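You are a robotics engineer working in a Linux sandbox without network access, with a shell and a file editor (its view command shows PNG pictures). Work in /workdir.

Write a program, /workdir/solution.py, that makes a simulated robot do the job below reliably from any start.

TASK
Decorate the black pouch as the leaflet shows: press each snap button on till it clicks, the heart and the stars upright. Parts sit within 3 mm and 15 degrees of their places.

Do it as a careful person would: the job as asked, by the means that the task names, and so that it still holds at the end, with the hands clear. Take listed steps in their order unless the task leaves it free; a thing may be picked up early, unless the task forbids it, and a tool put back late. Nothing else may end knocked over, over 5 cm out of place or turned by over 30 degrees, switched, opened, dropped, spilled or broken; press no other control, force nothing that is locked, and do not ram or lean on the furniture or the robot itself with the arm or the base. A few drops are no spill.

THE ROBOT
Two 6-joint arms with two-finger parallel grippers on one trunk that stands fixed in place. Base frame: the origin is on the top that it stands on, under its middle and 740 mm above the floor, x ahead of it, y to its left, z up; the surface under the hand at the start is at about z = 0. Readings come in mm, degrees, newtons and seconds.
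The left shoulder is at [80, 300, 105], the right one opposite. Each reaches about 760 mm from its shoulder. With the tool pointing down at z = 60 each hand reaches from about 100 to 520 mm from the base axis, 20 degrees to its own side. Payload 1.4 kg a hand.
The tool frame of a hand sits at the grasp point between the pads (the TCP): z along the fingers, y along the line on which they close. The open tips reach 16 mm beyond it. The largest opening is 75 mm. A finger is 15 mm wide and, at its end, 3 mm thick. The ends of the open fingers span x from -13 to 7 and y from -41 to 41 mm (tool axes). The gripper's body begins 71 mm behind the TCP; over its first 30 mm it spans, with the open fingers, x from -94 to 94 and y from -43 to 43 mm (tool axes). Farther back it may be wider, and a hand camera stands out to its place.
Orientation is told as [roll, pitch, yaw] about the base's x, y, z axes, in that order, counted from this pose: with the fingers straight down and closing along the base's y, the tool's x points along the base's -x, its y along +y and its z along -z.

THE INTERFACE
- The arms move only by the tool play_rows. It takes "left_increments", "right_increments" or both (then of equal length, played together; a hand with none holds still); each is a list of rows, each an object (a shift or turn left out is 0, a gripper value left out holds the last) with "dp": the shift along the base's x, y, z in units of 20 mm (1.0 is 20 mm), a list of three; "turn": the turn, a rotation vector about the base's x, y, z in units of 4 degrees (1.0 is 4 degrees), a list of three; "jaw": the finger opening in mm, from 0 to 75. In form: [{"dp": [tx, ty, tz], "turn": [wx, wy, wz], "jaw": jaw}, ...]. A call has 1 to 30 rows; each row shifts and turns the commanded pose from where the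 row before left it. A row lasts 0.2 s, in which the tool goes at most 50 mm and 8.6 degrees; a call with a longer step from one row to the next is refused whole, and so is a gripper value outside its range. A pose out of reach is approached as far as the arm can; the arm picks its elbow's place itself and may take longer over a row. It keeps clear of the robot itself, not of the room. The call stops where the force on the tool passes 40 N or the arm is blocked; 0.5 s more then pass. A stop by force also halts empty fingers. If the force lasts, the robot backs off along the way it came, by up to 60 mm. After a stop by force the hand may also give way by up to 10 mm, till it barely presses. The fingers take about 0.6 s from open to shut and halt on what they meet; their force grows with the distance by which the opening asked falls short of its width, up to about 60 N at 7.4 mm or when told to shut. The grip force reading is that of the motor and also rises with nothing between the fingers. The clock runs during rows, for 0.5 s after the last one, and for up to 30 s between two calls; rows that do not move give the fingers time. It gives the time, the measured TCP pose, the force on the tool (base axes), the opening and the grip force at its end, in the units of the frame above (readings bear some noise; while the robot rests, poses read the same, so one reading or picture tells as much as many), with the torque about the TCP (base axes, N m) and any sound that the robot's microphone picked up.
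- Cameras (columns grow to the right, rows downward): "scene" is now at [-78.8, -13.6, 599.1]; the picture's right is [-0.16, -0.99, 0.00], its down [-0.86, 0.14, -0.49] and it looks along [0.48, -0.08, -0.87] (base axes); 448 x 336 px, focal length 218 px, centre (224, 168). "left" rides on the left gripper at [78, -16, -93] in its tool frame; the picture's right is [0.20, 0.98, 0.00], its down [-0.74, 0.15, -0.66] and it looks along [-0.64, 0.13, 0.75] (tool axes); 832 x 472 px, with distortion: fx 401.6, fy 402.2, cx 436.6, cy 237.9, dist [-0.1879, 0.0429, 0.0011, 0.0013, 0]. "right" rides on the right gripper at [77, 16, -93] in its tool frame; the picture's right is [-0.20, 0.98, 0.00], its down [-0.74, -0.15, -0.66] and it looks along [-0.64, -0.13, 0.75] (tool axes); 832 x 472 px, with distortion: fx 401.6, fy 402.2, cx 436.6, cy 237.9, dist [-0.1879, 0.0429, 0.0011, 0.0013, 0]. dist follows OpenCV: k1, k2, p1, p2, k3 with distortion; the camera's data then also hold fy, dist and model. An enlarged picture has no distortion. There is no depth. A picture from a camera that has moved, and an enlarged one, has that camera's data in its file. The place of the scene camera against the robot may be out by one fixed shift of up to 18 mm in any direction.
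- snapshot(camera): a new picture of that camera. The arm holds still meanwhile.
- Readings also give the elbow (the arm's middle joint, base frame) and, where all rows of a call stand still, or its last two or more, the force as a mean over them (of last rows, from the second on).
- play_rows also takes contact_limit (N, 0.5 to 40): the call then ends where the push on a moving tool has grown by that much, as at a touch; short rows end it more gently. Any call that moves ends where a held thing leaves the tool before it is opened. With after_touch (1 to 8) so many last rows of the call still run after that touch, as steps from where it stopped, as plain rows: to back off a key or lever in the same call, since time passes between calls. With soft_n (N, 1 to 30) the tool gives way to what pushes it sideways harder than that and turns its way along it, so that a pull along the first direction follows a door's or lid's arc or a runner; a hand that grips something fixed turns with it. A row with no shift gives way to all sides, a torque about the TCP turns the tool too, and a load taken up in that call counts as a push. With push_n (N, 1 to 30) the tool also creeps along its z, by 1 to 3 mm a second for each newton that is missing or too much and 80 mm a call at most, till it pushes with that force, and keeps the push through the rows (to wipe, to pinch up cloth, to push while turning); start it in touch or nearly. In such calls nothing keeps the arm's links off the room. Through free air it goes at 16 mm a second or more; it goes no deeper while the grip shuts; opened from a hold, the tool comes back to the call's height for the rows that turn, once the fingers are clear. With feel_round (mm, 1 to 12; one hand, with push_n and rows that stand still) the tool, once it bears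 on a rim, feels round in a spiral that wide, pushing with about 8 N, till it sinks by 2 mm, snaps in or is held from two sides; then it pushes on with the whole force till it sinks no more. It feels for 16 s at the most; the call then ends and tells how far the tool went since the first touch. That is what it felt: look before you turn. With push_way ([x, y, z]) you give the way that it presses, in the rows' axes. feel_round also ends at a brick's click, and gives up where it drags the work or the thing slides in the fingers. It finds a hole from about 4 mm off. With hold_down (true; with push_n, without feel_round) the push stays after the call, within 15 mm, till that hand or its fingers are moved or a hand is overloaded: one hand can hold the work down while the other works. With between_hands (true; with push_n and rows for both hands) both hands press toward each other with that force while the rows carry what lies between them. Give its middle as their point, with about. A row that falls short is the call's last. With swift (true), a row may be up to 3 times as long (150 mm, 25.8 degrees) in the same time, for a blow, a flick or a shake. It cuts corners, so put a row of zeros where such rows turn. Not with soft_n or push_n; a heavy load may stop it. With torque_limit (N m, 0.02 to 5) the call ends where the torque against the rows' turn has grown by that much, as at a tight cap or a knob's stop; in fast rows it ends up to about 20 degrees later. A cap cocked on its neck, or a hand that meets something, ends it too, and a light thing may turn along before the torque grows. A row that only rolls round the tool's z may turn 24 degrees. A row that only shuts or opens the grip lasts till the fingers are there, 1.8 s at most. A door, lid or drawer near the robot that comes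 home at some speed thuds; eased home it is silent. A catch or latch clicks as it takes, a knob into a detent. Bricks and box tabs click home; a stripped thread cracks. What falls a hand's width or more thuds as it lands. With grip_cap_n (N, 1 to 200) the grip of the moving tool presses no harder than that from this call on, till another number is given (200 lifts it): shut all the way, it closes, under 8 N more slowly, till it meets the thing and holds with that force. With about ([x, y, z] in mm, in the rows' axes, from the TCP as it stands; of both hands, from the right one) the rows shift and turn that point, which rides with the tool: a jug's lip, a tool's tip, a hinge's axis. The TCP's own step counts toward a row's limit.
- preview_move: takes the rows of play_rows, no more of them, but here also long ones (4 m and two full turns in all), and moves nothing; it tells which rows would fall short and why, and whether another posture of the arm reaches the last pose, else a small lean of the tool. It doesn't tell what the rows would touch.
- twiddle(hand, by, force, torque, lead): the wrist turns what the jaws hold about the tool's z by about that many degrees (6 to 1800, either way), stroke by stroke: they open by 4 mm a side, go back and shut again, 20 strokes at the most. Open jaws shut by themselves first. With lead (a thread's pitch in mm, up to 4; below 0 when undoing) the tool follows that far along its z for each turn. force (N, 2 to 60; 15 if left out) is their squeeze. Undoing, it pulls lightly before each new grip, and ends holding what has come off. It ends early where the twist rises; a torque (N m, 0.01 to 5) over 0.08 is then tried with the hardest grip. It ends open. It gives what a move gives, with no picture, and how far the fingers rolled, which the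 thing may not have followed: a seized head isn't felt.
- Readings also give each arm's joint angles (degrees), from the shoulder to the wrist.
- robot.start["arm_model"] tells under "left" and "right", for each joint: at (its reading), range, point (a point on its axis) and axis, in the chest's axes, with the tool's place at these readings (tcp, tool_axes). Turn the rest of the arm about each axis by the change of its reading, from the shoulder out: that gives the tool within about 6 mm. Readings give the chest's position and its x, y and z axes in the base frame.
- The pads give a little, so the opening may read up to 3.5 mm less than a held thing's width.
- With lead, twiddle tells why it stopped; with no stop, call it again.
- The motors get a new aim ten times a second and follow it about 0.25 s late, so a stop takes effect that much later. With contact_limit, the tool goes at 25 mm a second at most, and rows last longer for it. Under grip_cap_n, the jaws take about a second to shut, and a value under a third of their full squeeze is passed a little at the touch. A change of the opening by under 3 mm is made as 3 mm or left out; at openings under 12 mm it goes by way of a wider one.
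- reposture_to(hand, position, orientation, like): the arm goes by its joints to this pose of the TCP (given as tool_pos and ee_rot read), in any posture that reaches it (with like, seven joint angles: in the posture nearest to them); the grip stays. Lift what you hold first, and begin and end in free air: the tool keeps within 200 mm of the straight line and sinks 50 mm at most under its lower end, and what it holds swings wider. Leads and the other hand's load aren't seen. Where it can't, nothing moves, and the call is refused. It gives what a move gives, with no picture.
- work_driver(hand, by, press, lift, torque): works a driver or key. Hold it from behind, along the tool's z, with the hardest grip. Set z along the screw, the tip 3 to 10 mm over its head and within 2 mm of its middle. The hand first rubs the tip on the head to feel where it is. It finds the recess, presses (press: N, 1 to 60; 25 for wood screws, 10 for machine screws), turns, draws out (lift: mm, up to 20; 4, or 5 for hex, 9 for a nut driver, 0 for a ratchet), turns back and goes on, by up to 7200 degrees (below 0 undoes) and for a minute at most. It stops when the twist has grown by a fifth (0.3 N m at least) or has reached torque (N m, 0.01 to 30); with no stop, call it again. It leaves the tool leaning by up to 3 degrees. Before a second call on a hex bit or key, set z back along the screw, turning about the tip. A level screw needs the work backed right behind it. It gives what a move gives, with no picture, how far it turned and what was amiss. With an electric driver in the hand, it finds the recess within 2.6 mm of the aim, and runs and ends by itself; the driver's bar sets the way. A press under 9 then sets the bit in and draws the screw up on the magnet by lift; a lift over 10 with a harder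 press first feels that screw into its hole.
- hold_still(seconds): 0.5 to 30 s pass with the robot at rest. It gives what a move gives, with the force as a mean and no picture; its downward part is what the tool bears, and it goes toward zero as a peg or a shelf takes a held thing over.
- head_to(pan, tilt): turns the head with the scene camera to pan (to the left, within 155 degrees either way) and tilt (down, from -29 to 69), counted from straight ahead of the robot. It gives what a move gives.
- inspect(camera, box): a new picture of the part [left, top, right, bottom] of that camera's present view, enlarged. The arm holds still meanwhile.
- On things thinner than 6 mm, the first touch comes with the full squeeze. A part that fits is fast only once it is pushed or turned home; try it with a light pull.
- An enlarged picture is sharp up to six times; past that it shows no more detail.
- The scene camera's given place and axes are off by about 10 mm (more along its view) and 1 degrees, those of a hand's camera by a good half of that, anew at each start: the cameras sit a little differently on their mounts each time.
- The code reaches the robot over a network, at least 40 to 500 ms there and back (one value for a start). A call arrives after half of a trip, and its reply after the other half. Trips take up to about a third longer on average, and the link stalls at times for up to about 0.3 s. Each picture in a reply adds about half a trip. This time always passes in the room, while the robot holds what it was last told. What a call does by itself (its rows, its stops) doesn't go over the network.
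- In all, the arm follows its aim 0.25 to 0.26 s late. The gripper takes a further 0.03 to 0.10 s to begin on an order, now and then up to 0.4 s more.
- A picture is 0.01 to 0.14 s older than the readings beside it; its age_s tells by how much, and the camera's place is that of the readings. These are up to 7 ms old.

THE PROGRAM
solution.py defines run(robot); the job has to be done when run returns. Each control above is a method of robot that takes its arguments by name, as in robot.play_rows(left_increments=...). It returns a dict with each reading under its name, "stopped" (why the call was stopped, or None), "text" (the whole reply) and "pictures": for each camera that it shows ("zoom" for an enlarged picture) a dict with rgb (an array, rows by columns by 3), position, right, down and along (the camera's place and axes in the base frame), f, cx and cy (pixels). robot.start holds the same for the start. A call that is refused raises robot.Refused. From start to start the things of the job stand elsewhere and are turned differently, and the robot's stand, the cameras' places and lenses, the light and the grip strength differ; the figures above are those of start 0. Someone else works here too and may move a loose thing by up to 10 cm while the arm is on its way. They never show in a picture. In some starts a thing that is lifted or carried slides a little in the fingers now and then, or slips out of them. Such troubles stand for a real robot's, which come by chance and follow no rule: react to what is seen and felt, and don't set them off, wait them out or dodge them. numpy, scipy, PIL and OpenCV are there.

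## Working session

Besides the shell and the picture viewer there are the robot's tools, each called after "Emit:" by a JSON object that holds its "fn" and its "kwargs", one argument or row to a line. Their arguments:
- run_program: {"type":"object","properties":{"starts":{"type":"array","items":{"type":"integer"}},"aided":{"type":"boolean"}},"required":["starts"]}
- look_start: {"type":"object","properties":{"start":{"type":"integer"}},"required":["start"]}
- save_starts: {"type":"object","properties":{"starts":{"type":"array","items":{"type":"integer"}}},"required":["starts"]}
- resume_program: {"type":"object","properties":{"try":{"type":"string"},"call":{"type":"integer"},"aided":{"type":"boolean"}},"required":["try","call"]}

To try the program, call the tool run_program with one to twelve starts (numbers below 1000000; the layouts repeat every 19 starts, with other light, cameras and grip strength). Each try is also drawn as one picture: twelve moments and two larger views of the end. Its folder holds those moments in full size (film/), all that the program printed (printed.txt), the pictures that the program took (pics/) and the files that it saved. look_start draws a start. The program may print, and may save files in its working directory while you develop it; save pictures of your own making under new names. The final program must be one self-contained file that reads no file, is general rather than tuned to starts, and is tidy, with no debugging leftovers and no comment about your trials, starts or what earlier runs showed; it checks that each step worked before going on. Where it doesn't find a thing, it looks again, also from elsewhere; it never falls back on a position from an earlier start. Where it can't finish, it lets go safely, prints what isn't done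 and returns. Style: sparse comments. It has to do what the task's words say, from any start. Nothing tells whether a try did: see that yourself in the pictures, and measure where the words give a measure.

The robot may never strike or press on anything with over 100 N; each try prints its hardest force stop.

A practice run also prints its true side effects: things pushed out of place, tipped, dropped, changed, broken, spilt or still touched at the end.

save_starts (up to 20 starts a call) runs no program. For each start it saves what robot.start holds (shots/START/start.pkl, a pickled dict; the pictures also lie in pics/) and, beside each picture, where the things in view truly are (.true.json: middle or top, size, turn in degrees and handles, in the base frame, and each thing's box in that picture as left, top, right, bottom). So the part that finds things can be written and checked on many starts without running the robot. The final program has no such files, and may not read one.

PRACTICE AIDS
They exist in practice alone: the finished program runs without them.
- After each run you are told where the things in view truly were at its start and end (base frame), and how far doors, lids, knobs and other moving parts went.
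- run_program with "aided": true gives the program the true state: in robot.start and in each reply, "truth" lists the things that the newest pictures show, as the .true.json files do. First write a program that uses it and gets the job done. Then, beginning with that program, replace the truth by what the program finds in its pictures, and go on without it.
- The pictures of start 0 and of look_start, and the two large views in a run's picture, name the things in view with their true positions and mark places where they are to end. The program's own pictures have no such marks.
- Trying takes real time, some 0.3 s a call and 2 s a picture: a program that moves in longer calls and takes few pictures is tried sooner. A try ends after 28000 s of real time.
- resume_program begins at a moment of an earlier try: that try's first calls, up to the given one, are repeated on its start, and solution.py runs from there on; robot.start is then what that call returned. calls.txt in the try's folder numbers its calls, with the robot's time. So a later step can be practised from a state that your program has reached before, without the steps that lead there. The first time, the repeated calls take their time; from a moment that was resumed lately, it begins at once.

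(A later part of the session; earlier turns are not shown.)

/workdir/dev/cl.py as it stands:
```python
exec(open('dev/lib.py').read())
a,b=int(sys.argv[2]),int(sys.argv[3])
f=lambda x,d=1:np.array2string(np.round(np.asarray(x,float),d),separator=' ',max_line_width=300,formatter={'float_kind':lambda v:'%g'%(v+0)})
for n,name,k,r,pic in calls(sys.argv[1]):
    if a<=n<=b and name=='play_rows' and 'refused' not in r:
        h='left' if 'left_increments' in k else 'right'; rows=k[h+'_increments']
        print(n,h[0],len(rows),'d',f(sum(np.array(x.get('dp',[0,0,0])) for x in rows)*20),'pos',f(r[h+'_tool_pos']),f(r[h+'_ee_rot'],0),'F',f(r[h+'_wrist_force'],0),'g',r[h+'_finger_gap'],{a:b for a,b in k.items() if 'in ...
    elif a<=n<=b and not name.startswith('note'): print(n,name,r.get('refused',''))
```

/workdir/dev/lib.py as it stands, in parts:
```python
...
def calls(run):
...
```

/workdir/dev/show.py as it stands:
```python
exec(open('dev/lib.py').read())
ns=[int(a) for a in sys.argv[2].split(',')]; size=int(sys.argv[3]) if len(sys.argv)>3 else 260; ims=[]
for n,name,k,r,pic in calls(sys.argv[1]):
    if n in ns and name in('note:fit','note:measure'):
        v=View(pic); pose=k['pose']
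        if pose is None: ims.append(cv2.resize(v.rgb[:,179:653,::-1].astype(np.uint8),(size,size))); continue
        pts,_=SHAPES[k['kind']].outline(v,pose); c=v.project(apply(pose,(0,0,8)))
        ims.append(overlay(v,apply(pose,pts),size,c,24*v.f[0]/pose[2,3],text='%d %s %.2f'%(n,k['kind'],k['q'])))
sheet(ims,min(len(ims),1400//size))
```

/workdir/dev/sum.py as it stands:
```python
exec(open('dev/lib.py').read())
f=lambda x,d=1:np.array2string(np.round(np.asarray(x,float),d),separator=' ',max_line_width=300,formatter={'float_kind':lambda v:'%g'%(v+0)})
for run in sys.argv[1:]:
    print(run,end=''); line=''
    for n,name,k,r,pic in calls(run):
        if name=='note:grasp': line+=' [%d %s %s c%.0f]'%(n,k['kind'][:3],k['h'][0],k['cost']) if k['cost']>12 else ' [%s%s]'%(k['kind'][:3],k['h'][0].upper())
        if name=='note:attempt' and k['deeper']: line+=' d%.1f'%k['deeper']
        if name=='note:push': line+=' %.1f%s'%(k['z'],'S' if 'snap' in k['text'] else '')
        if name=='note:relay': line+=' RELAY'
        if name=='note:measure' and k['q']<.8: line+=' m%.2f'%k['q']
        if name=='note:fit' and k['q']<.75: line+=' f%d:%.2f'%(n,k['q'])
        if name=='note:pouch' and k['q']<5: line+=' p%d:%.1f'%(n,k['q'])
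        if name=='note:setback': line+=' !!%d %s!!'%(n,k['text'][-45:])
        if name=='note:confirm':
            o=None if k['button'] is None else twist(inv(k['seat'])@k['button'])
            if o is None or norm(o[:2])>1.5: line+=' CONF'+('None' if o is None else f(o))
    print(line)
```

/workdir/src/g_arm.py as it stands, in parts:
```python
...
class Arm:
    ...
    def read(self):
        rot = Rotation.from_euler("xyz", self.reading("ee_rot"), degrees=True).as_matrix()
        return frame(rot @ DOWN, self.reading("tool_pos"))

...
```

Emit:
{"fn": "run_program", "kwargs": {
  "starts": [6,7,8,12,13,14,15,16,18,19,24,30],
  "aided": true
}}

```text
start 6: the program ran to its end; ended at 325 s after 226 calls; force stops 0; side effects: none; picture: runs/022_start6/film.png
truly, at the start (base frame, mm): leather pouch middle [346.0, 88.0, 7.0], turned -95.0 degrees; round snap button middle [149.0, 209.0, 8.0], turned -162.0 degrees; star snap button middle [387.0, 399.0, 6.0], turned 74.0 degrees; round snap button middle [401.0, 307.0, 8.0], turned 105.0 degrees; round snap button middle [170.0, -71.0, 8.0], turned -4.0 degrees; round snap button middle [122.0, -18.0, 8.0], turned 62.0 degrees; heart snap button middle [463.0, -141.0, 7.0], turned 111.0 degrees; star snap button middle [201.0, 183.0, 6.0], turned 153.0 degrees; round snap button middle [216.0, -116.0, 8.0], turned -45.0 degrees; spare snap button middle [318.0, 374.0, 17.0], turned -90.0 degrees; button board middle [295.0, 330.0, 6.0], turned -90.0 degrees; leaflet middle [557.0, 131.0, 133.0], turned -95.0 degrees; spare snap button middle [318.0, -110.0, 17.0], turned -90.0 degrees; button board middle [295.0, -110.0, 6.0], turned -90.0 degrees; suede tassel middle [649.0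, -310.0, 305.0], turned -91.0 degrees; suede tassel middle [649.0, -220.0, 305.0], turned -96.0 degrees
truly, at the end (base frame, mm): leather pouch middle [346.0, 88.0, 7.0], turned -95.0 degrees; star snap button middle [313.0, 120.0, 21.0], turned 50.0 degrees; round snap button middle [139.0, 332.0, 8.0], turned -70.0 degrees; round snap button middle [215.0, 413.0, 8.0], turned -93.0 degrees; round snap button middle [170.0, -71.0, 8.0], turned -4.0 degrees; round snap button middle [122.0, -18.0, 8.0], turned 62.0 degrees; heart snap button middle [348.0, 88.0, 22.0], turned -96.0 degrees; star snap button middle [308.0, 63.0, 21.0], turned 120.0 degrees; round snap button middle [216.0, -116.0, 8.0], turned -45.0 degrees; button board middle [295.0, 330.0, 6.0], turned -90.0 degrees
Stopped: no hand can get at the red button.
Not done: the red button is not on.
Not done: the orange button is not on.
Not done: the yellow button is not on.
Not done: the green button is not on.
Not done: the teal button is not on.
Not done: the blue button is not on.
Not done: the purple button is not on.
setbacks [(3, 'no hand can get at the red button'), (3, 'no hand can get at the red button'), (3, 'no hand can get at the red button'), (3, 'no hand can get at the red button'), (3, 'no hand can get at the red button'), (3, 'no hand can get at the red button'), (3, 'no hand can get at the red button'), (3, 'no hand can get at the red button'), (3, 'no hand can get at the red button'), (3, 'no hand can get at the red button'), (3, 'no hand can get at the red button'), (3, 'no hand can get at the red button')]

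start 7: the program ran to its end; ended at 872 s after 496 calls; force stops 0; side effects: none; picture: runs/022_start7/film.png
truly, at the start (base frame, mm): leather pouch middle [305.0, 160.0, 7.0], turned -90.0 degrees; round snap button middle [376.0, 304.0, 8.0], turned 40.0 degrees; star snap button middle [272.0, 295.0, 12.0], turned 5.0 degrees; round snap button middle [184.0, 479.0, 8.0], turned -67.0 degrees; round snap button middle [407.0, 109.0, 8.0], turned 107.0 degrees; round snap button middle [444.0, 242.0, 8.0], turned -115.0 degrees; round snap button middle [407.0, -103.0, 8.0], turned 111.0 degrees; heart snap button middle [473.0, -142.0, 7.0], turned 113.0 degrees; star snap button middle [182.0, 109.0, 6.0], turned -131.0 degrees; round snap button middle [375.0, -190.0, 8.0], turned 114.0 degrees; button board middle [287.0, 381.0, 6.0], turned -86.0 degrees; leaflet middle [587.0, 115.0, 133.0], turned -90.0 degrees; spare snap button middle [318.0, -60.0, 17.0], turned -90.0 degrees; button board middle [295.0, -60.0, 6.0], turned -90.0 degrees; suede tassel middle [649.0, -170.0, 305.0], turned -96.0 degrees
truly, at the end (base frame, mm): leather pouch middle [304.0, 160.0, 7.0], turned -90.0 degrees; round snap button middle [340.0, 127.0, 23.0], turned 17.0 degrees; star snap button middle [268.0, 187.0, 21.0], turned 126.0 degrees; round snap button middle [289.0, 235.0, 23.0], turned -105.0 degrees; round snap button middle [289.0, 84.0, 23.0], turned -66.0 degrees; round snap button middle [340.0, 193.0, 23.0], turned 123.0 degrees; round snap button middle [319.0, 219.0, 23.0], turned -49.0 degrees; round snap button middle [319.0, 100.0, 23.0], turned 19.0 degrees; heart snap button middle [306.0, 160.0, 22.0], turned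 -90.0 degrees; star snap button middle [270.0, 132.0, 21.0], turned -90.0 degrees; round snap button middle [347.0, 160.0, 23.0], turned 148.0 degrees; button board middle [287.0, 381.0, 6.0], turned -86.0 degrees
All ten buttons snapped in.
setbacks []

start 8: the program ran to its end; ended at 1026 s after 502 calls; force stops 0; side effects: none; picture: runs/022_start8/film.png
truly, at the start (base frame, mm): leather pouch middle [305.0, 60.0, 7.0], turned -90.0 degrees; round snap button middle [324.0, 442.0, 8.0], turned 111.0 degrees; star snap button middle [402.0, -81.0, 6.0], turned -61.0 degrees; round snap button middle [400.0, 219.0, 8.0], turned -68.0 degrees; round snap button middle [62.0, 163.0, 8.0], turned -108.0 degrees; round snap button middle [388.0, -224.0, 8.0], turned -64.0 degrees; heart snap button middle [135.0, -10.0, 7.0], turned -166.0 degrees; star snap button middle [402.0, 57.0, 6.0], turned -72.0 degrees; spare snap button middle [318.0, 324.0, 17.0], turned -90.0 degrees; button board middle [295.0, 280.0, 6.0], turned -90.0 degrees; leaflet middle [547.0, 192.0, 133.0], turned -89.0 degrees; button board middle [295.0, -160.0, 6.0], turned -90.0 degrees; suede tassel middle [649.0, -270.0, 305.0], turned -96.0 degrees; suede tassel middle [649.0, -360.0, 305.0], turned -91.0 degrees; scrap tray middle [215.0, -665.0, 11.0], turned -90.0 degrees
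truly, at the end (base frame, mm): leather pouch middle [304.0, 60.0, 7.0], turned -89.0 degrees; round snap button middle [340.0, 28.0, 23.0], turned 40.0 degrees; star snap button middle [269.0, 89.0, 21.0], turned -17.0 degrees; round snap button middle [288.0, 136.0, 23.0], turned -158.0 degrees; round snap button middle [62.0, 163.0, 8.0], turned -108.0 degrees; round snap button middle [339.0, 94.0, 23.0], turned -77.0 degrees; round snap button middle [318.0, 120.0, 23.0], turned -28.0 degrees; round snap button middle [320.0, 1.0, 23.0], turned 155.0 degrees; heart snap button middle [306.0, 60.0, 22.0], turned -89.0 degrees; star snap button middle [270.0, 32.0, 21.0], turned -90.0 degrees; round snap button middle [347.0, 61.0, 23.0], turned 135.0 degrees; scrap tray middle [215.0, -665.0, 11.0], turned -90.0 degrees; button board middle [295.0, 280.0, 6.0], turned -90.0 degrees; spare snap button middle [318.0, 324.0, 17.0], turned -90.0 degrees
Stopped: the right arm fell short of a pose.
Not done: the purple button is not on.
setbacks [(9, 'the right arm fell short of a pose'), (9, 'the right arm fell short of a pose'), (9, 'the right arm fell short of a pose'), (9, 'the right arm fell short of a pose'), (9, 'the right arm fell short of a pose'), (9, 'the right arm fell short of a pose'), (9, 'the right arm fell short of a pose'), (9, 'the right arm fell short of a pose'), (9, 'the right arm fell short of a pose'), (9, 'the right arm fell short of a pose'), (9, 'the right arm fell short of a pose'), (9, 'the right arm fell short of a pose')]

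start 12: the program ran to its end; ended at 708 s after 415 calls; force stops 0; side effects: none; picture: runs/022_start12/film.png
truly, at the start (base frame, mm): leather pouch middle [255.0, 60.0, 7.0], turned -90.0 degrees; round snap button middle [152.0, 271.0, 8.0], turned 70.0 degrees; star snap button middle [343.0, 380.0, 6.0], turned 136.0 degrees; round snap button middle [145.0, 48.0, 8.0], turned -89.0 degrees; round snap button middle [345.0, 446.0, 8.0], turned 143.0 degrees; round snap button middle [461.0, -195.0, 8.0], turned -84.0 degrees; round snap button middle [96.0, 90.0, 8.0], turned 151.0 degrees; heart snap button middle [228.0, -270.0, 7.0], turned -175.0 degrees; star snap button middle [45.0, -78.0, 6.0], turned -18.0 degrees; round snap button middle [100.0, -14.0, 8.0], turned -10.0 degrees; leaflet middle [505.0, 180.0, 133.0], turned -98.0 degrees; spare snap button middle [268.0, 324.0, 17.0], turned -90.0 degrees; button board middle [245.0, 280.0, 6.0], turned -90.0 degrees; button board middle [245.0, -160.0, 6.0], turned -90.0 degrees; suede tassel middle [599.0, -270.0, 305.0], turned -96.0 degrees; suede tassel middle [599.0, -360.0, 305.0], turned -91.0 degrees
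truly, at the end (base frame, mm): leather pouch middle [253.0, 59.0, 7.0], turned -90.0 degrees; round snap button middle [288.0, 26.0, 23.0], turned -73.0 degrees; star snap button middle [216.0, 32.0, 21.0], turned 56.0 degrees; round snap button middle [238.0, 134.0, 23.0], turned 170.0 degrees; round snap button middle [238.0, -16.0, 23.0], turned -71.0 degrees; round snap button middle [288.0, 92.0, 23.0], turned 70.0 degrees; round snap button middle [268.0, 119.0, 23.0], turned 80.0 degrees; round snap button middle [268.0, -1.0, 23.0], turned -174.0 degrees; heart snap button middle [254.0, 59.0, 22.0], turned -90.0 degrees; star snap button middle [219.0, 87.0, 21.0], turned -91.0 degrees; round snap button middle [296.0, 59.0, 23.0], turned -64.0 degrees; scrap tray middle [165.0, -665.0, 11.0], turned -90.0 degrees; button board middle [245.0, -160.0, 6.0], turned -90.0 degrees; spare snap button middle [268.0, -160.0, 17.0], turned -90.0 degrees
All ten buttons snapped in.
setbacks [(2, 'the left hand has met something')]

start 13: the program ran to its end; ended at 447 s after 351 calls; force stops 0; side effects: none; picture: runs/022_start13/film.png
truly, at the start (base frame, mm): leather pouch middle [305.0, -240.0, 7.0], turned -90.0 degrees; round snap button middle [421.0, -166.0, 8.0], turned 160.0 degrees; star snap button middle [103.0, -93.0, 6.0], turned -54.0 degrees; round snap button middle [103.0, -146.0, 8.0], turned -155.0 degrees; round snap button middle [411.0, 35.0, 8.0], turned 119.0 degrees; round snap button middle [160.0, -262.0, 8.0], turned 140.0 degrees; round snap button middle [114.0, -445.0, 8.0], turned 58.0 degrees; round snap button middle [189.0, -150.0, 8.0], turned 149.0 degrees; heart snap button middle [386.0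, -546.0, 7.0], turned 166.0 degrees; star snap button middle [170.0, -551.0, 6.0], turned -44.0 degrees; round snap button middle [415.0, -420.0, 8.0], turned 63.0 degrees; leaflet middle [562.0, -322.0, 133.0], turned -93.0 degrees; spare snap button middle [318.0, -460.0, 17.0], turned -90.0 degrees; button board middle [295.0, -460.0, 6.0], turned -90.0 degrees; spare snap button middle [318.0, 24.0, 17.0], turned -90.0 degrees; button board middle [295.0, -20.0, 6.0], turned -90.0 degrees
truly, at the end (base frame, mm): leather pouch middle [302.0, -240.0, 7.0], turned -90.0 degrees; round snap button middle [338.0, -273.0, 23.0], turned 70.0 degrees; star snap button middle [269.0, -212.0, 21.0], turned -90.0 degrees; round snap button middle [288.0, -164.0, 23.0], turned -172.0 degrees; round snap button middle [287.0, -315.0, 23.0], turned -168.0 degrees; round snap button middle [338.0, -207.0, 23.0], turned 139.0 degrees; round snap button middle [318.0, -180.0, 23.0], turned 148.0 degrees; round snap button middle [317.0, -300.0, 23.0], turned 112.0 degrees; heart snap button middle [304.0, -240.0, 22.0], turned -92.0 degrees; star snap button middle [267.0, -266.0, 21.0], turned -18.0 degrees; round snap button middle [345.0, -240.0, 23.0], turned 171.0 degrees; button board middle [295.0, -460.0, 6.0], turned -90.0 degrees
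All ten buttons snapped in.
setbacks []

start 14: the program ran to its end; ended at 572 s after 378 calls; force stops 0; side effects: none; picture: runs/022_start14/film.png
truly, at the start (base frame, mm): leather pouch middle [334.0, -248.0, 7.0], turned -69.0 degrees; round snap button middle [450.0, 2.0, 8.0], turned -28.0 degrees; star snap button middle [70.0, -116.0, 6.0], turned -144.0 degrees; round snap button middle [79.0, -28.0, 8.0], turned 4.0 degrees; round snap button middle [140.0, -110.0, 8.0], turned -19.0 degrees; round snap button middle [65.0, -443.0, 8.0], turned -150.0 degrees; star snap button middle [165.0, -251.0, 6.0], turned 114.0 degrees; round snap button middle [377.0, -414.0, 8.0], turned 99.0 degrees; leaflet middle [563.0, -250.0, 133.0], turned -93.0 degrees; spare snap button middle [318.0, -460.0, 17.0], turned -90.0 degrees; button board middle [295.0, -460.0, 6.0], turned -90.0 degrees; spare snap button middle [318.0, 24.0, 17.0], turned -90.0 degrees; button board middle [295.0, -20.0, 6.0], turned -90.0 degrees; suede tassel middle [649.0, -570.0, 305.0], turned -96.0 degrees
truly, at the end (base frame, mm): leather pouch middle [335.0, -248.0, 7.0], turned -70.0 degrees; star snap button middle [313.0, -288.0, 21.0], turned -142.0 degrees; round snap button middle [295.0, -183.0, 23.0], turned 94.0 degrees; round snap button middle [347.0, -324.0, 23.0], turned 77.0 degrees; round snap button middle [357.0, -205.0, 23.0], turned -106.0 degrees; round snap button middle [329.0, -187.0, 23.0], turned -31.0 degrees; round snap button middle [370.0, -299.0, 23.0], turned 14.0 degrees; heart snap button middle [337.0, -248.0, 22.0], turned -70.0 degrees; star snap button middle [293.0, -235.0, 21.0], turned -143.0 degrees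; round snap button middle [376.0, -233.0, 23.0], turned 121.0 degrees; button board middle [295.0, -460.0, 6.0], turned -90.0 degrees
All ten buttons snapped in.
setbacks []

start 15: the program ran to its end; ended at 256 s after 162 calls; force stops 0; side effects: none; picture: runs/022_start15/film.png
truly, at the start (base frame, mm): leather pouch middle [305.0, 60.0, 7.0], turned -90.0 degrees; star snap button middle [130.0, 240.0, 6.0], turned -80.0 degrees; round snap button middle [414.0, 299.0, 8.0], turned 101.0 degrees; round snap button middle [426.0, 384.0, 8.0], turned -101.0 degrees; round snap button middle [404.0, 182.0, 8.0], turned 82.0 degrees; round snap button middle [425.0, -125.0, 8.0], turned 162.0 degrees; round snap button middle [413.0, -24.0, 8.0], turned -132.0 degrees; heart snap button middle [164.0, -235.0, 7.0], turned -99.0 degrees; star snap button middle [191.0, 154.0, 6.0], turned 6.0 degrees; round snap button middle [78.0, -102.0, 8.0], turned 108.0 degrees; spare snap button middle [318.0, 324.0, 17.0], turned -90.0 degrees; button board middle [295.0, 280.0, 6.0], turned -90.0 degrees; spare snap button middle [318.0, -160.0, 17.0], turned -90.0 degrees; button board middle [295.0, -160.0, 6.0], turned -90.0 degrees; leaflet middle [566.0, 106.0, 133.0], turned -93.0 degrees; suede tassel middle [649.0, -270.0, 305.0], turned -96.0 degrees
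truly, at the end (base frame, mm): leather pouch middle [305.0, 60.0, 7.0], turned -90.0 degrees; round snap button middle [138.0, 402.0, 8.0], turned -158.0 degrees; star snap button middle [110.0, 244.0, 7.0], turned -172.0 degrees; round snap button middle [425.0, -125.0, 8.0], turned 162.0 degrees; round snap button middle [413.0, -24.0, 8.0], turned -132.0 degrees; heart snap button middle [307.0, 60.0, 22.0], turned -89.0 degrees; star snap button middle [270.0, 89.0, 21.0], turned -17.0 degrees; round snap button middle [78.0, -102.0, 8.0], turned 108.0 degrees; button board middle [295.0, 280.0, 6.0], turned -90.0 degrees
Stopped: no hand can get at the star button.
Not done: the star button is not on.
Not done: the red button is not on.
Not done: the orange button is not on.
Not done: the yellow button is not on.
Not done: the green button is not on.
Not done: the teal button is not on.
Not done: the blue button is not on.
Not done: the purple button is not on.
setbacks [(2, "the fingers didn't shut on the star button"), (2, 'no hand can get at the star button'), (2, 'no hand can get at the star button'), (2, 'no hand can get at the star button'), (2, 'no hand can get at the star button'), (2, 'no hand can get at the star button'), (2, 'no hand can get at the star button'), (2, 'no hand can get at the star button'), (2, 'no hand can get at the star button'), (2, 'no hand can get at the star button'), (2, 'no hand can get at the star button'), (2, 'no hand can get at the star button')]

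start 16: the program ran to its end; ended at 1073 s after 502 calls; force stops 0; side effects: sp board0 was pushed out of place; picture: runs/022_start16/film.png
truly, at the start (base frame, mm): leather pouch middle [305.0, -140.0, 7.0], turned -90.0 degrees; round snap button middle [149.0, 197.0, 8.0], turned 177.0 degrees; star snap button middle [162.0, -214.0, 6.0], turned 59.0 degrees; round snap button middle [76.0, 121.0, 8.0], turned -160.0 degrees; round snap button middle [377.0, 117.0, 8.0], turned 12.0 degrees; round snap button middle [125.0, 43.0, 8.0], turned 160.0 degrees; round snap button middle [427.0, -129.0, 8.0], turned 23.0 degrees; round snap button middle [383.0, -480.0, 8.0], turned 76.0 degrees; star snap button middle [431.0, 32.0, 6.0], turned -105.0 degrees; round snap button middle [367.0, -348.0, 8.0], turned 134.0 degrees; spare snap button middle [318.0, -360.0, 17.0], turned -90.0 degrees; button board middle [295.0, -360.0, 6.0], turned -90.0 degrees; spare snap button middle [318.0, 124.0, 17.0], turned -90.0 degrees; leaflet middle [570.0, -159.0, 133.0], turned -87.0 degrees; button board middle [295.0, 80.0, 6.0], turned -90.0 degrees
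truly, at the end (base frame, mm): leather pouch middle [219.0, 229.0, 7.0], turned -139.0 degrees; star snap button middle [216.0, 274.0, 21.0], turned 78.0 degrees; round snap button middle [266.0, 289.0, 23.0], turned -103.0 degrees; round snap button middle [265.0, -244.0, 8.0], turned 91.0 degrees; round snap button middle [427.0, -129.0, 8.0], turned 23.0 degrees; round snap button middle [383.0, -480.0, 8.0], turned 76.0 degrees; heart snap button middle [221.0, 227.0, 22.0], turned -141.0 degrees; round snap button middle [367.0, -348.0, 8.0], turned 134.0 degrees; spare snap button middle [63.0, -109.0, 17.0], turned -171.0 degrees; button board middle [16.0, -96.0, 6.0], turned -168.0 degrees; button board middle [295.0, -360.0, 6.0], turned -90.0 degrees; spare snap button middle [318.0, -360.0, 17.0], turned -90.0 degrees
Stopped: the pouch isn't to be seen.
Not done: the red button is not on.
Not done: the orange button is not on.
Not done: the yellow button is not on.
Not done: the green button is not on.
Not done: the teal button is not on.
Not done: the blue button is not on.
Not done: the purple button is not on.
setbacks [(2, "the fingers didn't shut on the star button"), (2, "the fingers didn't shut on the star button"), (2, "the fingers don't get round the star button"), (2, "the star button isn't where it was"), (3, "the pouch isn't to be seen"), (3, "the pouch isn't to be seen"), (3, "the pouch isn't to be seen"), (3, "the pouch isn't to be seen"), (3, "the pouch isn't to be seen"), (3, "the pouch isn't to be seen"), (3, "the pouch isn't to be seen"), (3, "the pouch isn't to be seen")]

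start 18: the program ran to its end; ended at 740 s after 435 calls; force stops 0; side effects: none; picture: runs/022_start18/film.png
truly, at the start (base frame, mm): leather pouch middle [262.0, -156.0, 7.0], turned -77.0 degrees; round snap button middle [157.0, 42.0, 8.0], turned 95.0 degrees; star snap button middle [59.0, 64.0, 6.0], turned -80.0 degrees; round snap button middle [152.0, 0.0, 8.0], turned -95.0 degrees; round snap button middle [155.0, 101.0, 8.0], turned -164.0 degrees; round snap button middle [420.0, -49.0, 8.0], turned 61.0 degrees; round snap button middle [379.0, -186.0, 8.0], turned -121.0 degrees; round snap button middle [409.0, -303.0, 8.0], turned 161.0 degrees; star snap button middle [393.0, -450.0, 6.0], turned -33.0 degrees; round snap button middle [84.0, -447.0, 8.0], turned -125.0 degrees; spare snap button middle [318.0, -360.0, 17.0], turned -90.0 degrees; button board middle [295.0, -360.0, 6.0], turned -90.0 degrees; spare snap button middle [318.0, 124.0, 17.0], turned -90.0 degrees; button board middle [295.0, 80.0, 6.0], turned -90.0 degrees; leaflet middle [568.0, -52.0, 133.0], turned -86.0 degrees
truly, at the end (base frame, mm): leather pouch middle [226.0, -115.0, 7.0], turned -78.0 degrees; round snap button middle [268.0, -140.0, 23.0], turned 90.0 degrees; star snap button middle [196.0, -149.0, 21.0], turned 62.0 degrees; round snap button middle [196.0, -44.0, 23.0], turned -153.0 degrees; round snap button middle [227.0, -191.0, 23.0], turned 173.0 degrees; round snap button middle [254.0, -75.0, 23.0], turned -33.0 degrees; round snap button middle [228.0, -53.0, 23.0], turned -52.0 degrees; round snap button middle [253.0, -170.0, 23.0], turned -150.0 degrees; heart snap button middle [228.0, -114.0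, 22.0], turned -78.0 degrees; star snap button middle [185.0, -94.0, 21.0], turned 66.0 degrees; round snap button middle [268.0, -106.0, 23.0], turned -80.0 degrees; button board middle [295.0, -360.0, 6.0], turned -90.0 degrees; spare snap button middle [318.0, -360.0, 17.0], turned -90.0 degrees
All ten buttons snapped in.
setbacks []

start 19: the program ran to its end; ended at 520 s after 383 calls; force stops 0; side effects: none; picture: runs/022_start19/film.png
truly, at the start (base frame, mm): leather pouch middle [305.0, -140.0, 7.0], turned -90.0 degrees; round snap button middle [158.0, -61.0, 8.0], turned -96.0 degrees; round snap button middle [216.0, 59.0, 8.0], turned 95.0 degrees; round snap button middle [361.0, 221.0, 8.0], turned -23.0 degrees; round snap button middle [132.0, 99.0, 8.0], turned -82.0 degrees; round snap button middle [391.0, -320.0, 8.0], turned -21.0 degrees; round snap button middle [301.0, -464.0, 8.0], turned 30.0 degrees; heart snap button middle [422.0, -219.0, 7.0], turned 46.0 degrees; star snap button middle [434.0, -395.0, 6.0], turned 123.0 degrees; round snap button middle [191.0, -157.0, 8.0], turned 96.0 degrees; spare snap button middle [318.0, -360.0, 17.0], turned -90.0 degrees; button board middle [295.0, -360.0, 6.0], turned -90.0 degrees; spare snap button middle [318.0, 124.0, 17.0], turned -90.0 degrees; leaflet middle [584.0, -135.0, 133.0], turned -91.0 degrees; button board middle [295.0, 80.0, 6.0], turned -90.0 degrees; suede tassel middle [649.0, -470.0, 305.0], turned -96.0 degrees
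truly, at the end (base frame, mm): leather pouch middle [306.0, -140.0, 7.0], turned -90.0 degrees; round snap button middle [342.0, -173.0, 23.0], turned -133.0 degrees; star snap button middle [271.0, -114.0, 21.0], turned -161.0 degrees; round snap button middle [291.0, -65.0, 23.0], turned 40.0 degrees; round snap button middle [292.0, -215.0, 23.0], turned -78.0 degrees; round snap button middle [342.0, -107.0, 23.0], turned 171.0 degrees; round snap button middle [321.0, -80.0, 23.0], turned -6.0 degrees; round snap button middle [321.0, -200.0, 23.0], turned 82.0 degrees; heart snap button middle [308.0, -140.0, 22.0], turned -91.0 degrees; star snap button middle [273.0, -168.0, 21.0], turned -91.0 degrees; round snap button middle [349.0, -140.0, 23.0], turned 61.0 degrees; button board middle [295.0, -360.0, 6.0], turned -90.0 degrees
All ten buttons snapped in.
setbacks []

start 24: the program ran to its end; ended at 638 s after 418 calls; force stops 0; side effects: none; picture: runs/022_start24/film.png
truly, at the start (base frame, mm): leather pouch middle [305.0, -40.0, 7.0], turned -90.0 degrees; round snap button middle [180.0, 17.0, 8.0], turned 18.0 degrees; star snap button middle [411.0, -7.0, 6.0], turned 50.0 degrees; round snap button middle [411.0, -58.0, 8.0], turned 132.0 degrees; round snap button middle [210.0, 279.0, 8.0], turned 152.0 degrees; round snap button middle [81.0, 111.0, 8.0], turned 132.0 degrees; round snap button middle [416.0, -150.0, 8.0], turned 22.0 degrees; round snap button middle [209.0, -152.0, 8.0], turned 116.0 degrees; heart snap button middle [423.0, -228.0, 7.0], turned 61.0 degrees; star snap button middle [83.0, -134.0, 6.0], turned 127.0 degrees; round snap button middle [161.0, -33.0, 8.0], turned -36.0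 degrees; spare snap button middle [318.0, -260.0, 17.0], turned -90.0 degrees; spare snap button middle [318.0, 224.0, 17.0], turned -90.0 degrees; button board middle [295.0, -260.0, 6.0], turned -90.0 degrees; button board middle [295.0, 180.0, 6.0], turned -90.0 degrees; suede tassel middle [649.0, -370.0, 305.0], turned -96.0 degrees
truly, at the end (base frame, mm): leather pouch middle [306.0, -42.0, 7.0], turned -90.0 degrees; round snap button middle [342.0, -75.0, 23.0], turned -52.0 degrees; star snap button middle [269.0, -14.0, 21.0], turned 55.0 degrees; round snap button middle [290.0, 33.0, 23.0], turned 61.0 degrees; round snap button middle [291.0, -118.0, 23.0], turned -46.0 degrees; round snap button middle [341.0, -9.0, 23.0], turned 168.0 degrees; round snap button middle [320.0, 17.0, 23.0], turned -65.0 degrees; round snap button middle [321.0, -102.0, 23.0], turned 117.0 degrees; heart snap button middle [308.0, -42.0, 22.0], turned -89.0 degrees; star snap button middle [271.0, -72.0, 21.0], turned -160.0 degrees; round snap button middle [349.0, -42.0, 23.0], turned -36.0 degrees; button board middle [295.0, -260.0, 6.0], turned -90.0 degrees; spare snap button middle [318.0, -260.0, 17.0], turned -90.0 degrees
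All ten buttons snapped in.
setbacks []

start 30: the program ran to its end; ended at 497 s after 379 calls; force stops 0; side effects: none; picture: runs/022_start30/film.png
truly, at the start (base frame, mm): leather pouch middle [365.0, 142.0, 7.0], turned -85.0 degrees; round snap button middle [456.0, 358.0, 8.0], turned -160.0 degrees; round snap button middle [265.0, 520.0, 8.0], turned 111.0 degrees; round snap button middle [177.0, -21.0, 8.0], turned 105.0 degrees; heart snap button middle [138.0, 98.0, 7.0], turned -162.0 degrees; round snap button middle [62.0, -79.0, 8.0], turned 87.0 degrees; spare snap button middle [318.0, 424.0, 17.0], turned -90.0 degrees; button board middle [295.0, -60.0, 6.0], turned -90.0 degrees; button board middle [295.0, 380.0, 6.0], turned -90.0 degrees; suede tassel middle [649.0, -170.0, 305.0], turned -96.0 degrees; leaflet middle [573.0, 103.0, 133.0], turned -93.0 degrees
truly, at the end (base frame, mm): leather pouch middle [363.0, 141.0, 7.0], turned -85.0 degrees; round snap button middle [401.0, 112.0, 23.0], turned 169.0 degrees; star snap button middle [331.0, 111.0, 21.0], turned -85.0 degrees; round snap button middle [341.0, 215.0, 23.0], turned -23.0 degrees; round snap button middle [354.0, 65.0, 23.0], turned 61.0 degrees; round snap button middle [395.0, 177.0, 23.0], turned 73.0 degrees; round snap button middle [372.0, 202.0, 23.0], turned -88.0 degrees; round snap button middle [383.0, 83.0, 23.0], turned 147.0 degrees; heart snap button middle [364.0, 142.0, 22.0], turned -84.0 degrees; star snap button middle [324.0, 167.0, 21.0], turned 61.0 degrees; round snap button middle [405.0, 145.0, 23.0], turned 37.0 degrees; scrap tray middle [215.0, -565.0, 11.0], turned -90.0 degrees; button board middle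 [295.0, 380.0, 6.0], turned -90.0 degrees
All ten buttons snapped in.
setbacks []
```

```bash
cd /workdir; python dev/sum.py runs/022_start{7,12,13,14,18,19,24,30}; python dev/rep.py runs/022_start16 60 260 | cut -c1-160
```

```text
runs/022_start7 [35 hea r c26] RELAY [heaL] [heaL] RELAY [heaL] -4.2S m0.43 m0.78 [134 sta l c48] RELAY [staL] -3.8S [staL] -4.2S [redL] -4.1S [oraL] -4.2S [yelL] -3.9S [greR] -4.5S [teaL] -5.1S [bluR] -3.7S [purL] -4.3S
runs/022_start12 [heaR] -5.0S [staL] [74 sta l c19] -4.7S m0.43 m0.43 m0.45 m0.42 [staL] !!143 the left hand has met something!! [staL] -4.6S [redL] -4.6S [oraR] -4.6S [yelL] -2.4S [greL] -4.9S [326 tea l c14] -4.5S [bluL] -2.4S [purL] -5.2S
runs/022_start13 [heaR] -5.0S [staR] -4.3S m0.47 [staR] -4.6S [redR] -4.3S [oraR] -5.5S [yelR] -5.1S [greR] -4.9S [teaR] -5.2S [bluR] -3.3S [purR] -4.7S
runs/022_start14 m0.00 m0.00 [heaR] -4.1S [staR] -4.9S m0.46 [staR] -4.4S [redR] -4.5S [oraR] -3.9 -5.0 d-3.7 -1.8S [yelR] -4.4S [greR] -4.8S [teaR] -3.5S [bluR] -3.4S [purR] -3.9S
runs/022_start18 [heaR] -3.7S m0.44 m0.45 [staR] -3.6S [staR] -3.9S [redR] -1.9S [oraR] -3.2S [yelR] -3.7S [287 gre r c14] -3.6S [teaR] -2.3 -2.3 d0.5 -4.6S [bluR] -2.3S [purR] [purR] -4.1S
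runs/022_start19 [heaR] -5.1S [staR] -4.2S [staR] -4.1S [redR] -5.2S [oraR] -3.9S [yelR] [yelR] -4.7S [greR] -5.4S [teaR] -5.6S [bluR] -2.9S [330 pur l c22] RELAY [purR] [purR] -5.3S
runs/022_start24 [26 hea r c28] RELAY [heaL] [heaL] -3.9S [staL] -4.2S [staR] -4.6S [redR] -4.9S [oraR] -4.5S [yelL] -4.7S [greL] -3.6S [teaR] [teaR] -4.8S [bluR] -4.4S [purL] -3.6S
runs/022_start30 [heaL] -3.7S [staL] -4.2S m0.48 [staL] -4.8S [133 red l c15] -4.9S [oraL] -4.5S [yelL] -2.8S [greL] [greL] -3.5S [teaL] -5.6S [bluL] -5.1S [purL] -4.9S
63 measure r star 0.91 ('[162.2 -221 -1.3]', 1)
63 grasp r 1.5 tilt 0 q [31 -19 144 53 0 -27]
66 fit 1.0 d [-0.4 -0.2 -0.9] [0.1 0 0.2] at [4.7 0.2 31.4] gap 40.0
69 fit 1.0 d [0.3 0.7 -0.3] [0.2 0.9 -0.3] at [5.3 0.1 11.5] gap 40.0
70 shut [-0.3 0.1 -0.2] 25.5
72 fit 1.0 d [0.1 -0.2 -0.5] [1.3 0.7 0.7] at [5.4 0.1 11.1] gap 25.5
76 pouch r 8.6 [299.3 -140.2 0 0.2 -0.2 -91.2]
77 fit 1.0 d [0 0.2 -0.3] [-0.4 -1.2 -0.3] at [5.5 0.2 10.7] gap 25.5
79 pouch r 8.9 [299.3 -137.6 0.1 0.3 -0.2 -90.8]
80 fit 1.0 d [0.1 -0.1 -0.1] [0.2 0.4 0.2] at [5.6 0.1 10.6] gap 25.5
80 attempt 0.0
84 aimed [0.77 0.45 -0.32]
85 push 14 -4.0 [2 2 13] SNAP
86 snapped 1
89 pouch r 9.0 [299 -137.7 0.1 0.4 -0.2 -90.6]
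90 fit 0.89 d [-0.2 0.1 0.1] [-0.4 -0.4 -0.7] at [3 -0.2 19.3] gap 34.4
90 confirm star [0.2 -0.1 -0.1 -0.1 -0.6 0.7]
94 measure r star 0.96 ('[429.3 34 0.8]', 0)
94 grasp r 10.2 tilt 27 q [45 37 81 38 -11 -22]
98 fit 1.0 d [1.2 2.9 -1] [-2.1 -0.1 -0.9] at [-2.2 3.2 33.8] gap 40.3
105 fit 0.99 d [1.8 0.5 -2.6] [0.6 1.4 0.3] at [-1 0.4 14.2] gap 40.3
112 fit 0.92 d [0.5 -0.1 0.2] [0.1 0.2 0.1] at [-3.3 0.2 16.5] gap 40.3
116 shut [-0.3 0.2 0.1] 15.2
118 setback 2 the fingers didn't shut on the star button
123 measure r star 0.95 ('[417.1 37.6 2.5]', 16)
123 grasp l 14.3 tilt 27 q [-33 33 85 46 -2 25]
127 fingers left 1.0
129 pouch l 10.2 [295.4 -144.4 4.9 -2.1 -0.3 -91.2]
131 pouch l 11.2 [298.6 -138 0.4 -0.3 0.4 -91.2]
133 pouch l 9.7 [302.1 -137.8 0.4 -0.1 -0.7 -90.9]
136 measure l star 0.9 ('[428.8 38.8 1.7]', 8)
136 grasp l 11.8 tilt 27 q [-35 31 88 41 5 25]
140 fit 1.0 d [9.8 -3.1 -1.7] [4.7 6.9 -1.1] at [5.7 -3.9 35.3] gap 40.0
147 fit 0.88 d [-1.1 0.1 0.4] [0.8 -0.6 0.2] at [-3.6 0 17.9] gap 40.0
150 fit 0.88 d [-0.4 0.5 0] [-0.1 -0.1 -0.1] at [-3.5 0.7 16.6] gap 40.0
154 shut [-0.6 0.7 0.2] 0.0
156 setback 2 the fingers didn't shut on the star button
160 measure l star 0.85 ('[451.3 42.4 11.8]', 7)
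160 grasp l 28.8 tilt 27 q [-38 26 97 28 18 31]
165 fit 0.98 d [10.6 -4.8 10.5] [7.4 -8.1 -7.4] at [7.7 -4.8 45.6] gap 40.0
172 fit 0.97 d [2 0.4 -2] [-0.2 0.2 0.1] at [1.6 2.6 16.3] gap 40.0
179 fit 0.93 d [0.5 0.5 0] [0.3 0 0.3] at [0.6 1.3 17.3] gap 40.0
186 fit 0.89 d [1.2 -0.2 0.4] [0 0.1 0.1] at [-0.2 0.6 18.3] gap 40.0
186 setback 2 the fingers don't get round the star button
192 measure l star 0.95 ('[449.5 40.3 -3.2]', 16)
192 grasp r 41.5 tilt 9 q [45 50 57 56 -19 -37]
198 measure r star 0.92 ('[446.5 36.4 -0.7]', 20)
198 grasp l 61.8 tilt 18 q [-35 21 108 16 9 35]
204 measure l star 0.94 ('[448.4 37.8 -3]', 17)
204 grasp r 42.3 tilt 9 q [46 52 54 60 -21 -39]
210 measure r star 0.92 ('[446.8 37.5 -0.4]', 18)
210 setback 2 the star button isn't where it was
213 measure r star 0.92 ('[446.6 37.2 -0.3]', 18)
213 grasp r 42.1 tilt 9 q [47 52 52 62 -23 -40]
217 fit 1.0 d [1.7 0.5 -0.3] [3.7 0.5 0.9] at [-1 0.9 38.4] gap 40.0
220 fit 1.0 d [0.5 -0.6 -0.1] [0 -0.1 0.1] at [-3 -1 18.5] gap 40.0
223 shut [0.3 -1.1 0] 25.5
225 fit 0.98 d [0.1 1.4 0] [-2.7 -0.5 1.6] at [-2.5 0 18.6] gap 25.5
231 pouch r 9.3 [299.2 -138.7 1.1 0.4 -0.2 -90.2]
232 fit 1.0 d [0.5 0.4 -0.5] [-1.7 0.7 -0.8] at [-2.1 0.2 18.1] gap 25.5
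232 attempt 0.0
235 aimed [0.13 -0.29 -2.35]
236 push 14 -3.4 [-1 0 17] SNAP
237 snapped 2
240 pouch r 8.9 [298.8 -138.9 1 0.3 -0.2 -90]
241 fit 0.92 d [0.4 0.2 -0.4] [-0.5 0.2 1] at [-2.8 -4.6 30] gap 34.4
241 confirm star [-0.4 0.4 0.3 0.6 -0.1 -0.9]
247 measure l red 0.92 ('[72.4 123.6 1.6]', 1)
247 grasp l 1.7 tilt 0 q [-79 -7 136 51 0 26]
250 fit 0.99 d [-0.1 -0.2 0.1] [0.2 -0.2 0] at [-0.4 -0.5 30.8] gap 32.9
253 fit 0.99 d [-0.3 0.6 0] [-0.1 -0.1 0] at [1 0.7 11.7] gap 32.9
257 shut [0 0.7 -0.1] 18.5
259 fit 0.94 d [0.2 0.3 0.4] [-1.5 0.2 0] at [1.1 0.1 11.5] gap 18.5
```

View /workdir/runs/022_start16/film.png

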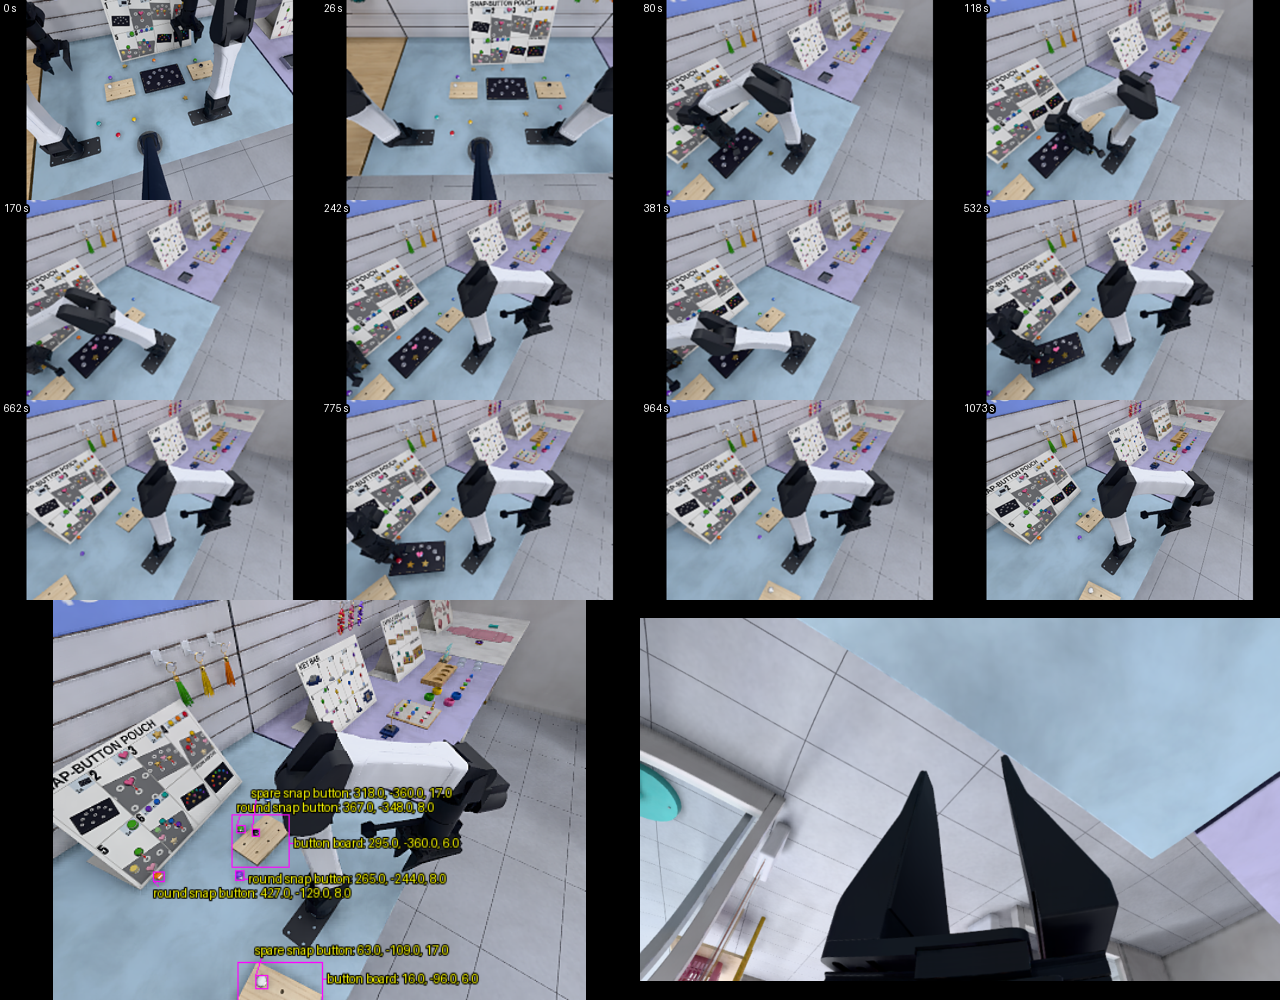

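```bash
cd /workdir; python dev/rep.py runs/022_start16 259 300 | cut -c1-160; python dev/cl.py runs/022_start16 260 285 | cut -c1-170; python - <<'E'
exec(open('/workdir/dev/lib.py').read())
for n,name,k,r,pic in calls('runs/022_start16'):
    if 266<=n<=276 and name=='play_rows' and 'push_n' in k: print(n,[l[:400] for l in r['text'].split('\n') if not l.startswith(('left_','right_','chest','head'))],r.get('heard'))
E
```

```text
259 fit 0.94 d [0.2 0.3 0.4] [-1.5 0.2 0] at [1.1 0.1 11.5] gap 18.5
263 pouch l 11.2 [296 -140.7 -0.2 -0.9 0.5 -90.8]
264 fit 0.99 d [0.3 0 0.2] [0.2 1.5 0] at [1.2 0.1 11.7] gap 18.5
264 attempt 0.0
271 aimed [-1.17 0.26 -1.39]
272 push 14 -3.6 [3 -2 10] 
273 push 24 -5.2 [2 0 19] 
275 pouch l 10.0 [296.4 -140.7 -2.3 -0.2 0.5 -90.4]
276 fit 1.0 d [0.5 -0.2 -1.3] [0.2 -0.9 0] at [1.8 -0.1 10.4] gap 18.5
276 touch [-1.1 0.5 0 -2.3 1.5 -0.2] -1.4
281 pouch l 9.6 [298 -139.9 19.1 -0.8 0.9 -90.4]
282 fit 1.0 d [0.2 -0.1 -0.4] [0.3 -0.3 0] at [2 -0.2 10] gap 18.5
285 pouch l 0.5 [356.4 -110.9 12 3.2 0.7 -115.8]
287 pouch l 0.2 [193.4 -279.5 1 0.2 0.5 25.5]
289 pouch l 0.2 [417.9 -190 9.6 1.1 -1.2 87]
297 setback 3 the pouch isn't to be seen
260 l 6 d [-0.1 0.5 33.8] pos [71.1 120.2 66.4] [-3 0 -55] F [1 0 -1] g 18.5    
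261 l 14 d [217.5 -186 2.3] pos [287.6 -67.6 73] [-4 0 -1] F [-2 2 -1] g 18.5    
262 l 6 d [1.1 1.7 -11.6] pos [289.5 -64.8 59.8] [-4 1 0] F [0 -1 1] g 18.5    
263 snapshot 
264 inspect 
265 l 6 d [-2 -2.6 -15.8] pos [286.2 -67 44.6] [-4 0 -2] F [0 -1 0] g 18.5    
266 l 7 d [1.3 -0.4 -0.6] pos [288.2 -68.6 46.4] [-4 0 -2] F [0 1 0] g 18.5    
267 l 7 d [-0.5 0.9 -1.7] pos [287.6 -67.6 45.6] [-4 0 -2] F [-1 -1 0] g 18.5    
268 l 1 d [0 0.3 0] pos [287.6 -67.5 45.5] [-4 0 -2] F [0 0 1] g 18.5    
269 l 1 d [0 0.3 0] pos [287.9 -66.2 44.1] [-3 1 -2] F [-2 1 0] g 18.5    
270 l 1 d [0 -0.3 0] pos [288.2 -66.6 43.4] [-4 0 -2] F [0 -1 0] g 18.5    
271 l 1 d [0 -0.3 0] pos [288.7 -67.1 42.9] [-4 0 -2] F [2 -2 0] g 18.5    
272 l 8 d [0 0 0] pos [287.4 -67.5 38] [-4 0 -2] F [3 -2 10] g 18.5 {'push_n': 14, 'push_way': [0, 0, -1]}   
273 l 8 d [0 0 0] pos [287.3 -67.4 36.5] [-6 0 -2] F [2 0 19] g 18.5 {'push_n': 24, 'push_way': [0, 0, -1]}   
274 l 10 d [0 0 0] pos [287.6 -67.3 37.6] [-6 0 -2] F [-2 5 7] g 18.5 {'push_n': 1, 'push_way': [0, 0, -1]}   
275 snapshot 
276 inspect 
277 l 2 d [-0.1 0.1 12] pos [288.1 -67 37.2] [-5 1 -2] F [-2 3 3] g 18.5   snap 
278 l 11 d [0.2 -0.1 22] pos [288.1 -61.7 45.2] [-1 1 -1] F [-1 2 -1] g 18.5    
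279 l 10 d [0.2 -5.4 14] pos [286.8 -67.2 56] [-3 2 -2] F [1 0 -1] g 18.5    
280 l 7 d [1 0.1 2.2] pos [289.4 -66.4 57.6] [-4 1 -2] F [3 -4 -1] g 18.5    
281 snapshot 
282 inspect 
283 l 7 d [0.6 0.2 20.9] pos [289.7 -67.2 74.1] [-3 2 -2] F [4 -5 -1] g 18.5    
284 l 6 d [0.3 1 4.4] pos [289.2 -66.3 80.3] [-3 2 -2] F [6 -8 -1] g 18.5    
285 snapshot 
272 ['time: 466.0', "left joints allow a turn about the tool's z of: [170.0, -60.0]"] None
273 ['time: 468.5', "left joints allow a turn about the tool's z of: [170.0, -60.0]"] None
274 ['time: 471.4', "left joints allow a turn about the tool's z of: [170.0, -60.0]"] None
```

```bash
cd /workdir; python dev/cl.py runs/022_start16 98 118 | cut -c1-120;python dev/cl.py runs/022_start16 141 155 | cut -c1-120; python dev/show.py runs/022_start16 94,98,105,112,123,136,140,147,150,160,165,186,192,220,225 280; python - <<'E'
exec(open('/workdir/dev/lib.py').read())
for n,name,k,r,pic in calls('runs/022_start16'):
    if n in (275,276) and not name.startswith('note'): print(name,list(r))
E
```

```text
98 inspect 
99 r 3 d [4.9 4.3 -13.5] pos [414 29.3 22.9] [4 -26 18] F [-3 -3 1] g 40.3    
100 r 2 d [2.9 -1.4 -1.8] pos [417.5 27.5 19.9] [3 -26 18] F [-2 -1 0] g 40.3    
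101 r 2 d [-0.6 0.4 1.2] pos [418 28 19.6] [4 -26 18] F [0 1 -1] g 40.3    
102 r 2 d [-1.1 -0.1 1.5] pos [416.2 27.4 20] [4 -25 18] F [1 0 0] g 40.3    
103 r 2 d [0.7 0.5 1.1] pos [416 26.7 20.2] [4 -25 18] F [0 -1 -1] g 40.3    
104 r 2 d [0.9 1.2 0.9] pos [417 28.1 21.5] [3 -26 18] F [1 1 -1] g 40.3    
105 inspect 
106 r 2 d [-3.4 -0.8 3.7] pos [415.1 27 26] [3 -25 18] F [-2 0 0] g 40.3    
107 r 2 d [-0.5 0.7 -3.1] pos [415.4 28.2 25.9] [3 -25 18] F [0 -1 1] g 40.3    
108 r 2 d [-0.8 -0.5 -3] pos [415.6 28.1 24.4] [3 -24 18] F [-1 0 0] g 40.3    
109 r 2 d [-1 -0.4 -1.5] pos [415 28.5 23.6] [3 -24 18] F [-1 -1 0] g 40.3    
110 r 2 d [-0.4 -0.8 -0.7] pos [412.9 27 18.8] [3 -24 18] F [-3 -3 0] g 40.3    
111 r 2 d [1.7 0.7 4.1] pos [414.1 27.2 22.5] [3 -24 18] F [-2 0 0] g 40.3    
112 inspect 
113 r 1 d [-0.1 0.2 0] pos [414.5 27.7 23.3] [3 -24 18] F [0 -1 1] g 40.3    
114 r 1 d [-0.1 0.2 0] pos [414.5 27.7 23.2] [3 -24 18] F [0 -1 -1] g 40.3    
115 r 1 d [-0.1 0.2 0] pos [414 28.1 23.2] [3 -24 17] F [0 0 0] g 40.3    
116 r 2 d [0 0 0] pos [415.3 27.7 28.6] [3 -25 17] F [0 -2 1] g 15.2    
117 r 2 d [0 0 0] pos [415.1 27.8 27.8] [4 -24 17] F [0 0 1] g 34.0    
118 r 3 d [-8.1 -3.4 17.9] pos [406.9 23.7 38.7] [3 -24 17] F [1 1 0] g 34.0    
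141 l 3 d [-0.7 -3.2 -16.8] pos [417.5 36 29.4] [-11 -13 -7] F [-1 1 0] g 40.0    
142 l 2 d [-1.6 0.4 -2.1] pos [416.8 35.8 28] [-11 -13 -8] F [0 -1 0] g 40.0    
143 l 2 d [-0.9 0.6 -0.7] pos [415.1 36.9 24.9] [-11 -12 -8] F [0 -1 0] g 40.0    
144 l 2 d [0.8 -0.5 2.4] pos [415.5 37.4 25] [-11 -12 -8] F [1 -1 0] g 40.0    
145 l 2 d [0.4 -1 2.3] pos [415 36.6 26.7] [-11 -13 -8] F [0 0 -1] g 40.0    
146 l 2 d [0.9 -0.2 0.6] pos [416 36.7 28.5] [-11 -13 -8] F [0 1 0] g 40.0    
147 inspect 
148 l 2 d [0.4 0.5 1] pos [417.7 35.8 28.8] [-12 -14 -8] F [2 -1 0] g 40.0    
149 l 2 d [-0.8 0.8 -1.7] pos [416.6 36.5 27.3] [-12 -14 -8] F [1 -1 0] g 40.0    
150 inspect 
151 l 1 d [0.1 0.7 -0.1] pos [416.3 36.7 27.8] [-12 -14 -8] F [1 -1 1] g 40.0    
152 l 1 d [0.1 0.4 -0.1] pos [416.6 37.6 27.3] [-12 -14 -9] F [-2 0 -1] g 40.0    
153 l 1 d [-0.1 -0.3 0.1] pos [416.7 36.8 27.6] [-12 -14 -9] F [2 -2 0] g 40.0    
154 l 2 d [0 0 0] pos [415.7 37.5 28] [-12 -14 -9] F [0 0 0] g 0.0    
155 l 2 d [0 0 0] pos [416.3 36.5 28.1] [-12 -14 -9] F [2 -1 0] g 34.0    
snapshot ['stopped', 'text', 'taken', 'truth', 'pictures', 'wall']
inspect ['stopped', 'text', '3.25 times; it has an f, cx and cy of its own', 'truth', 'pictures', 'wall']
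```

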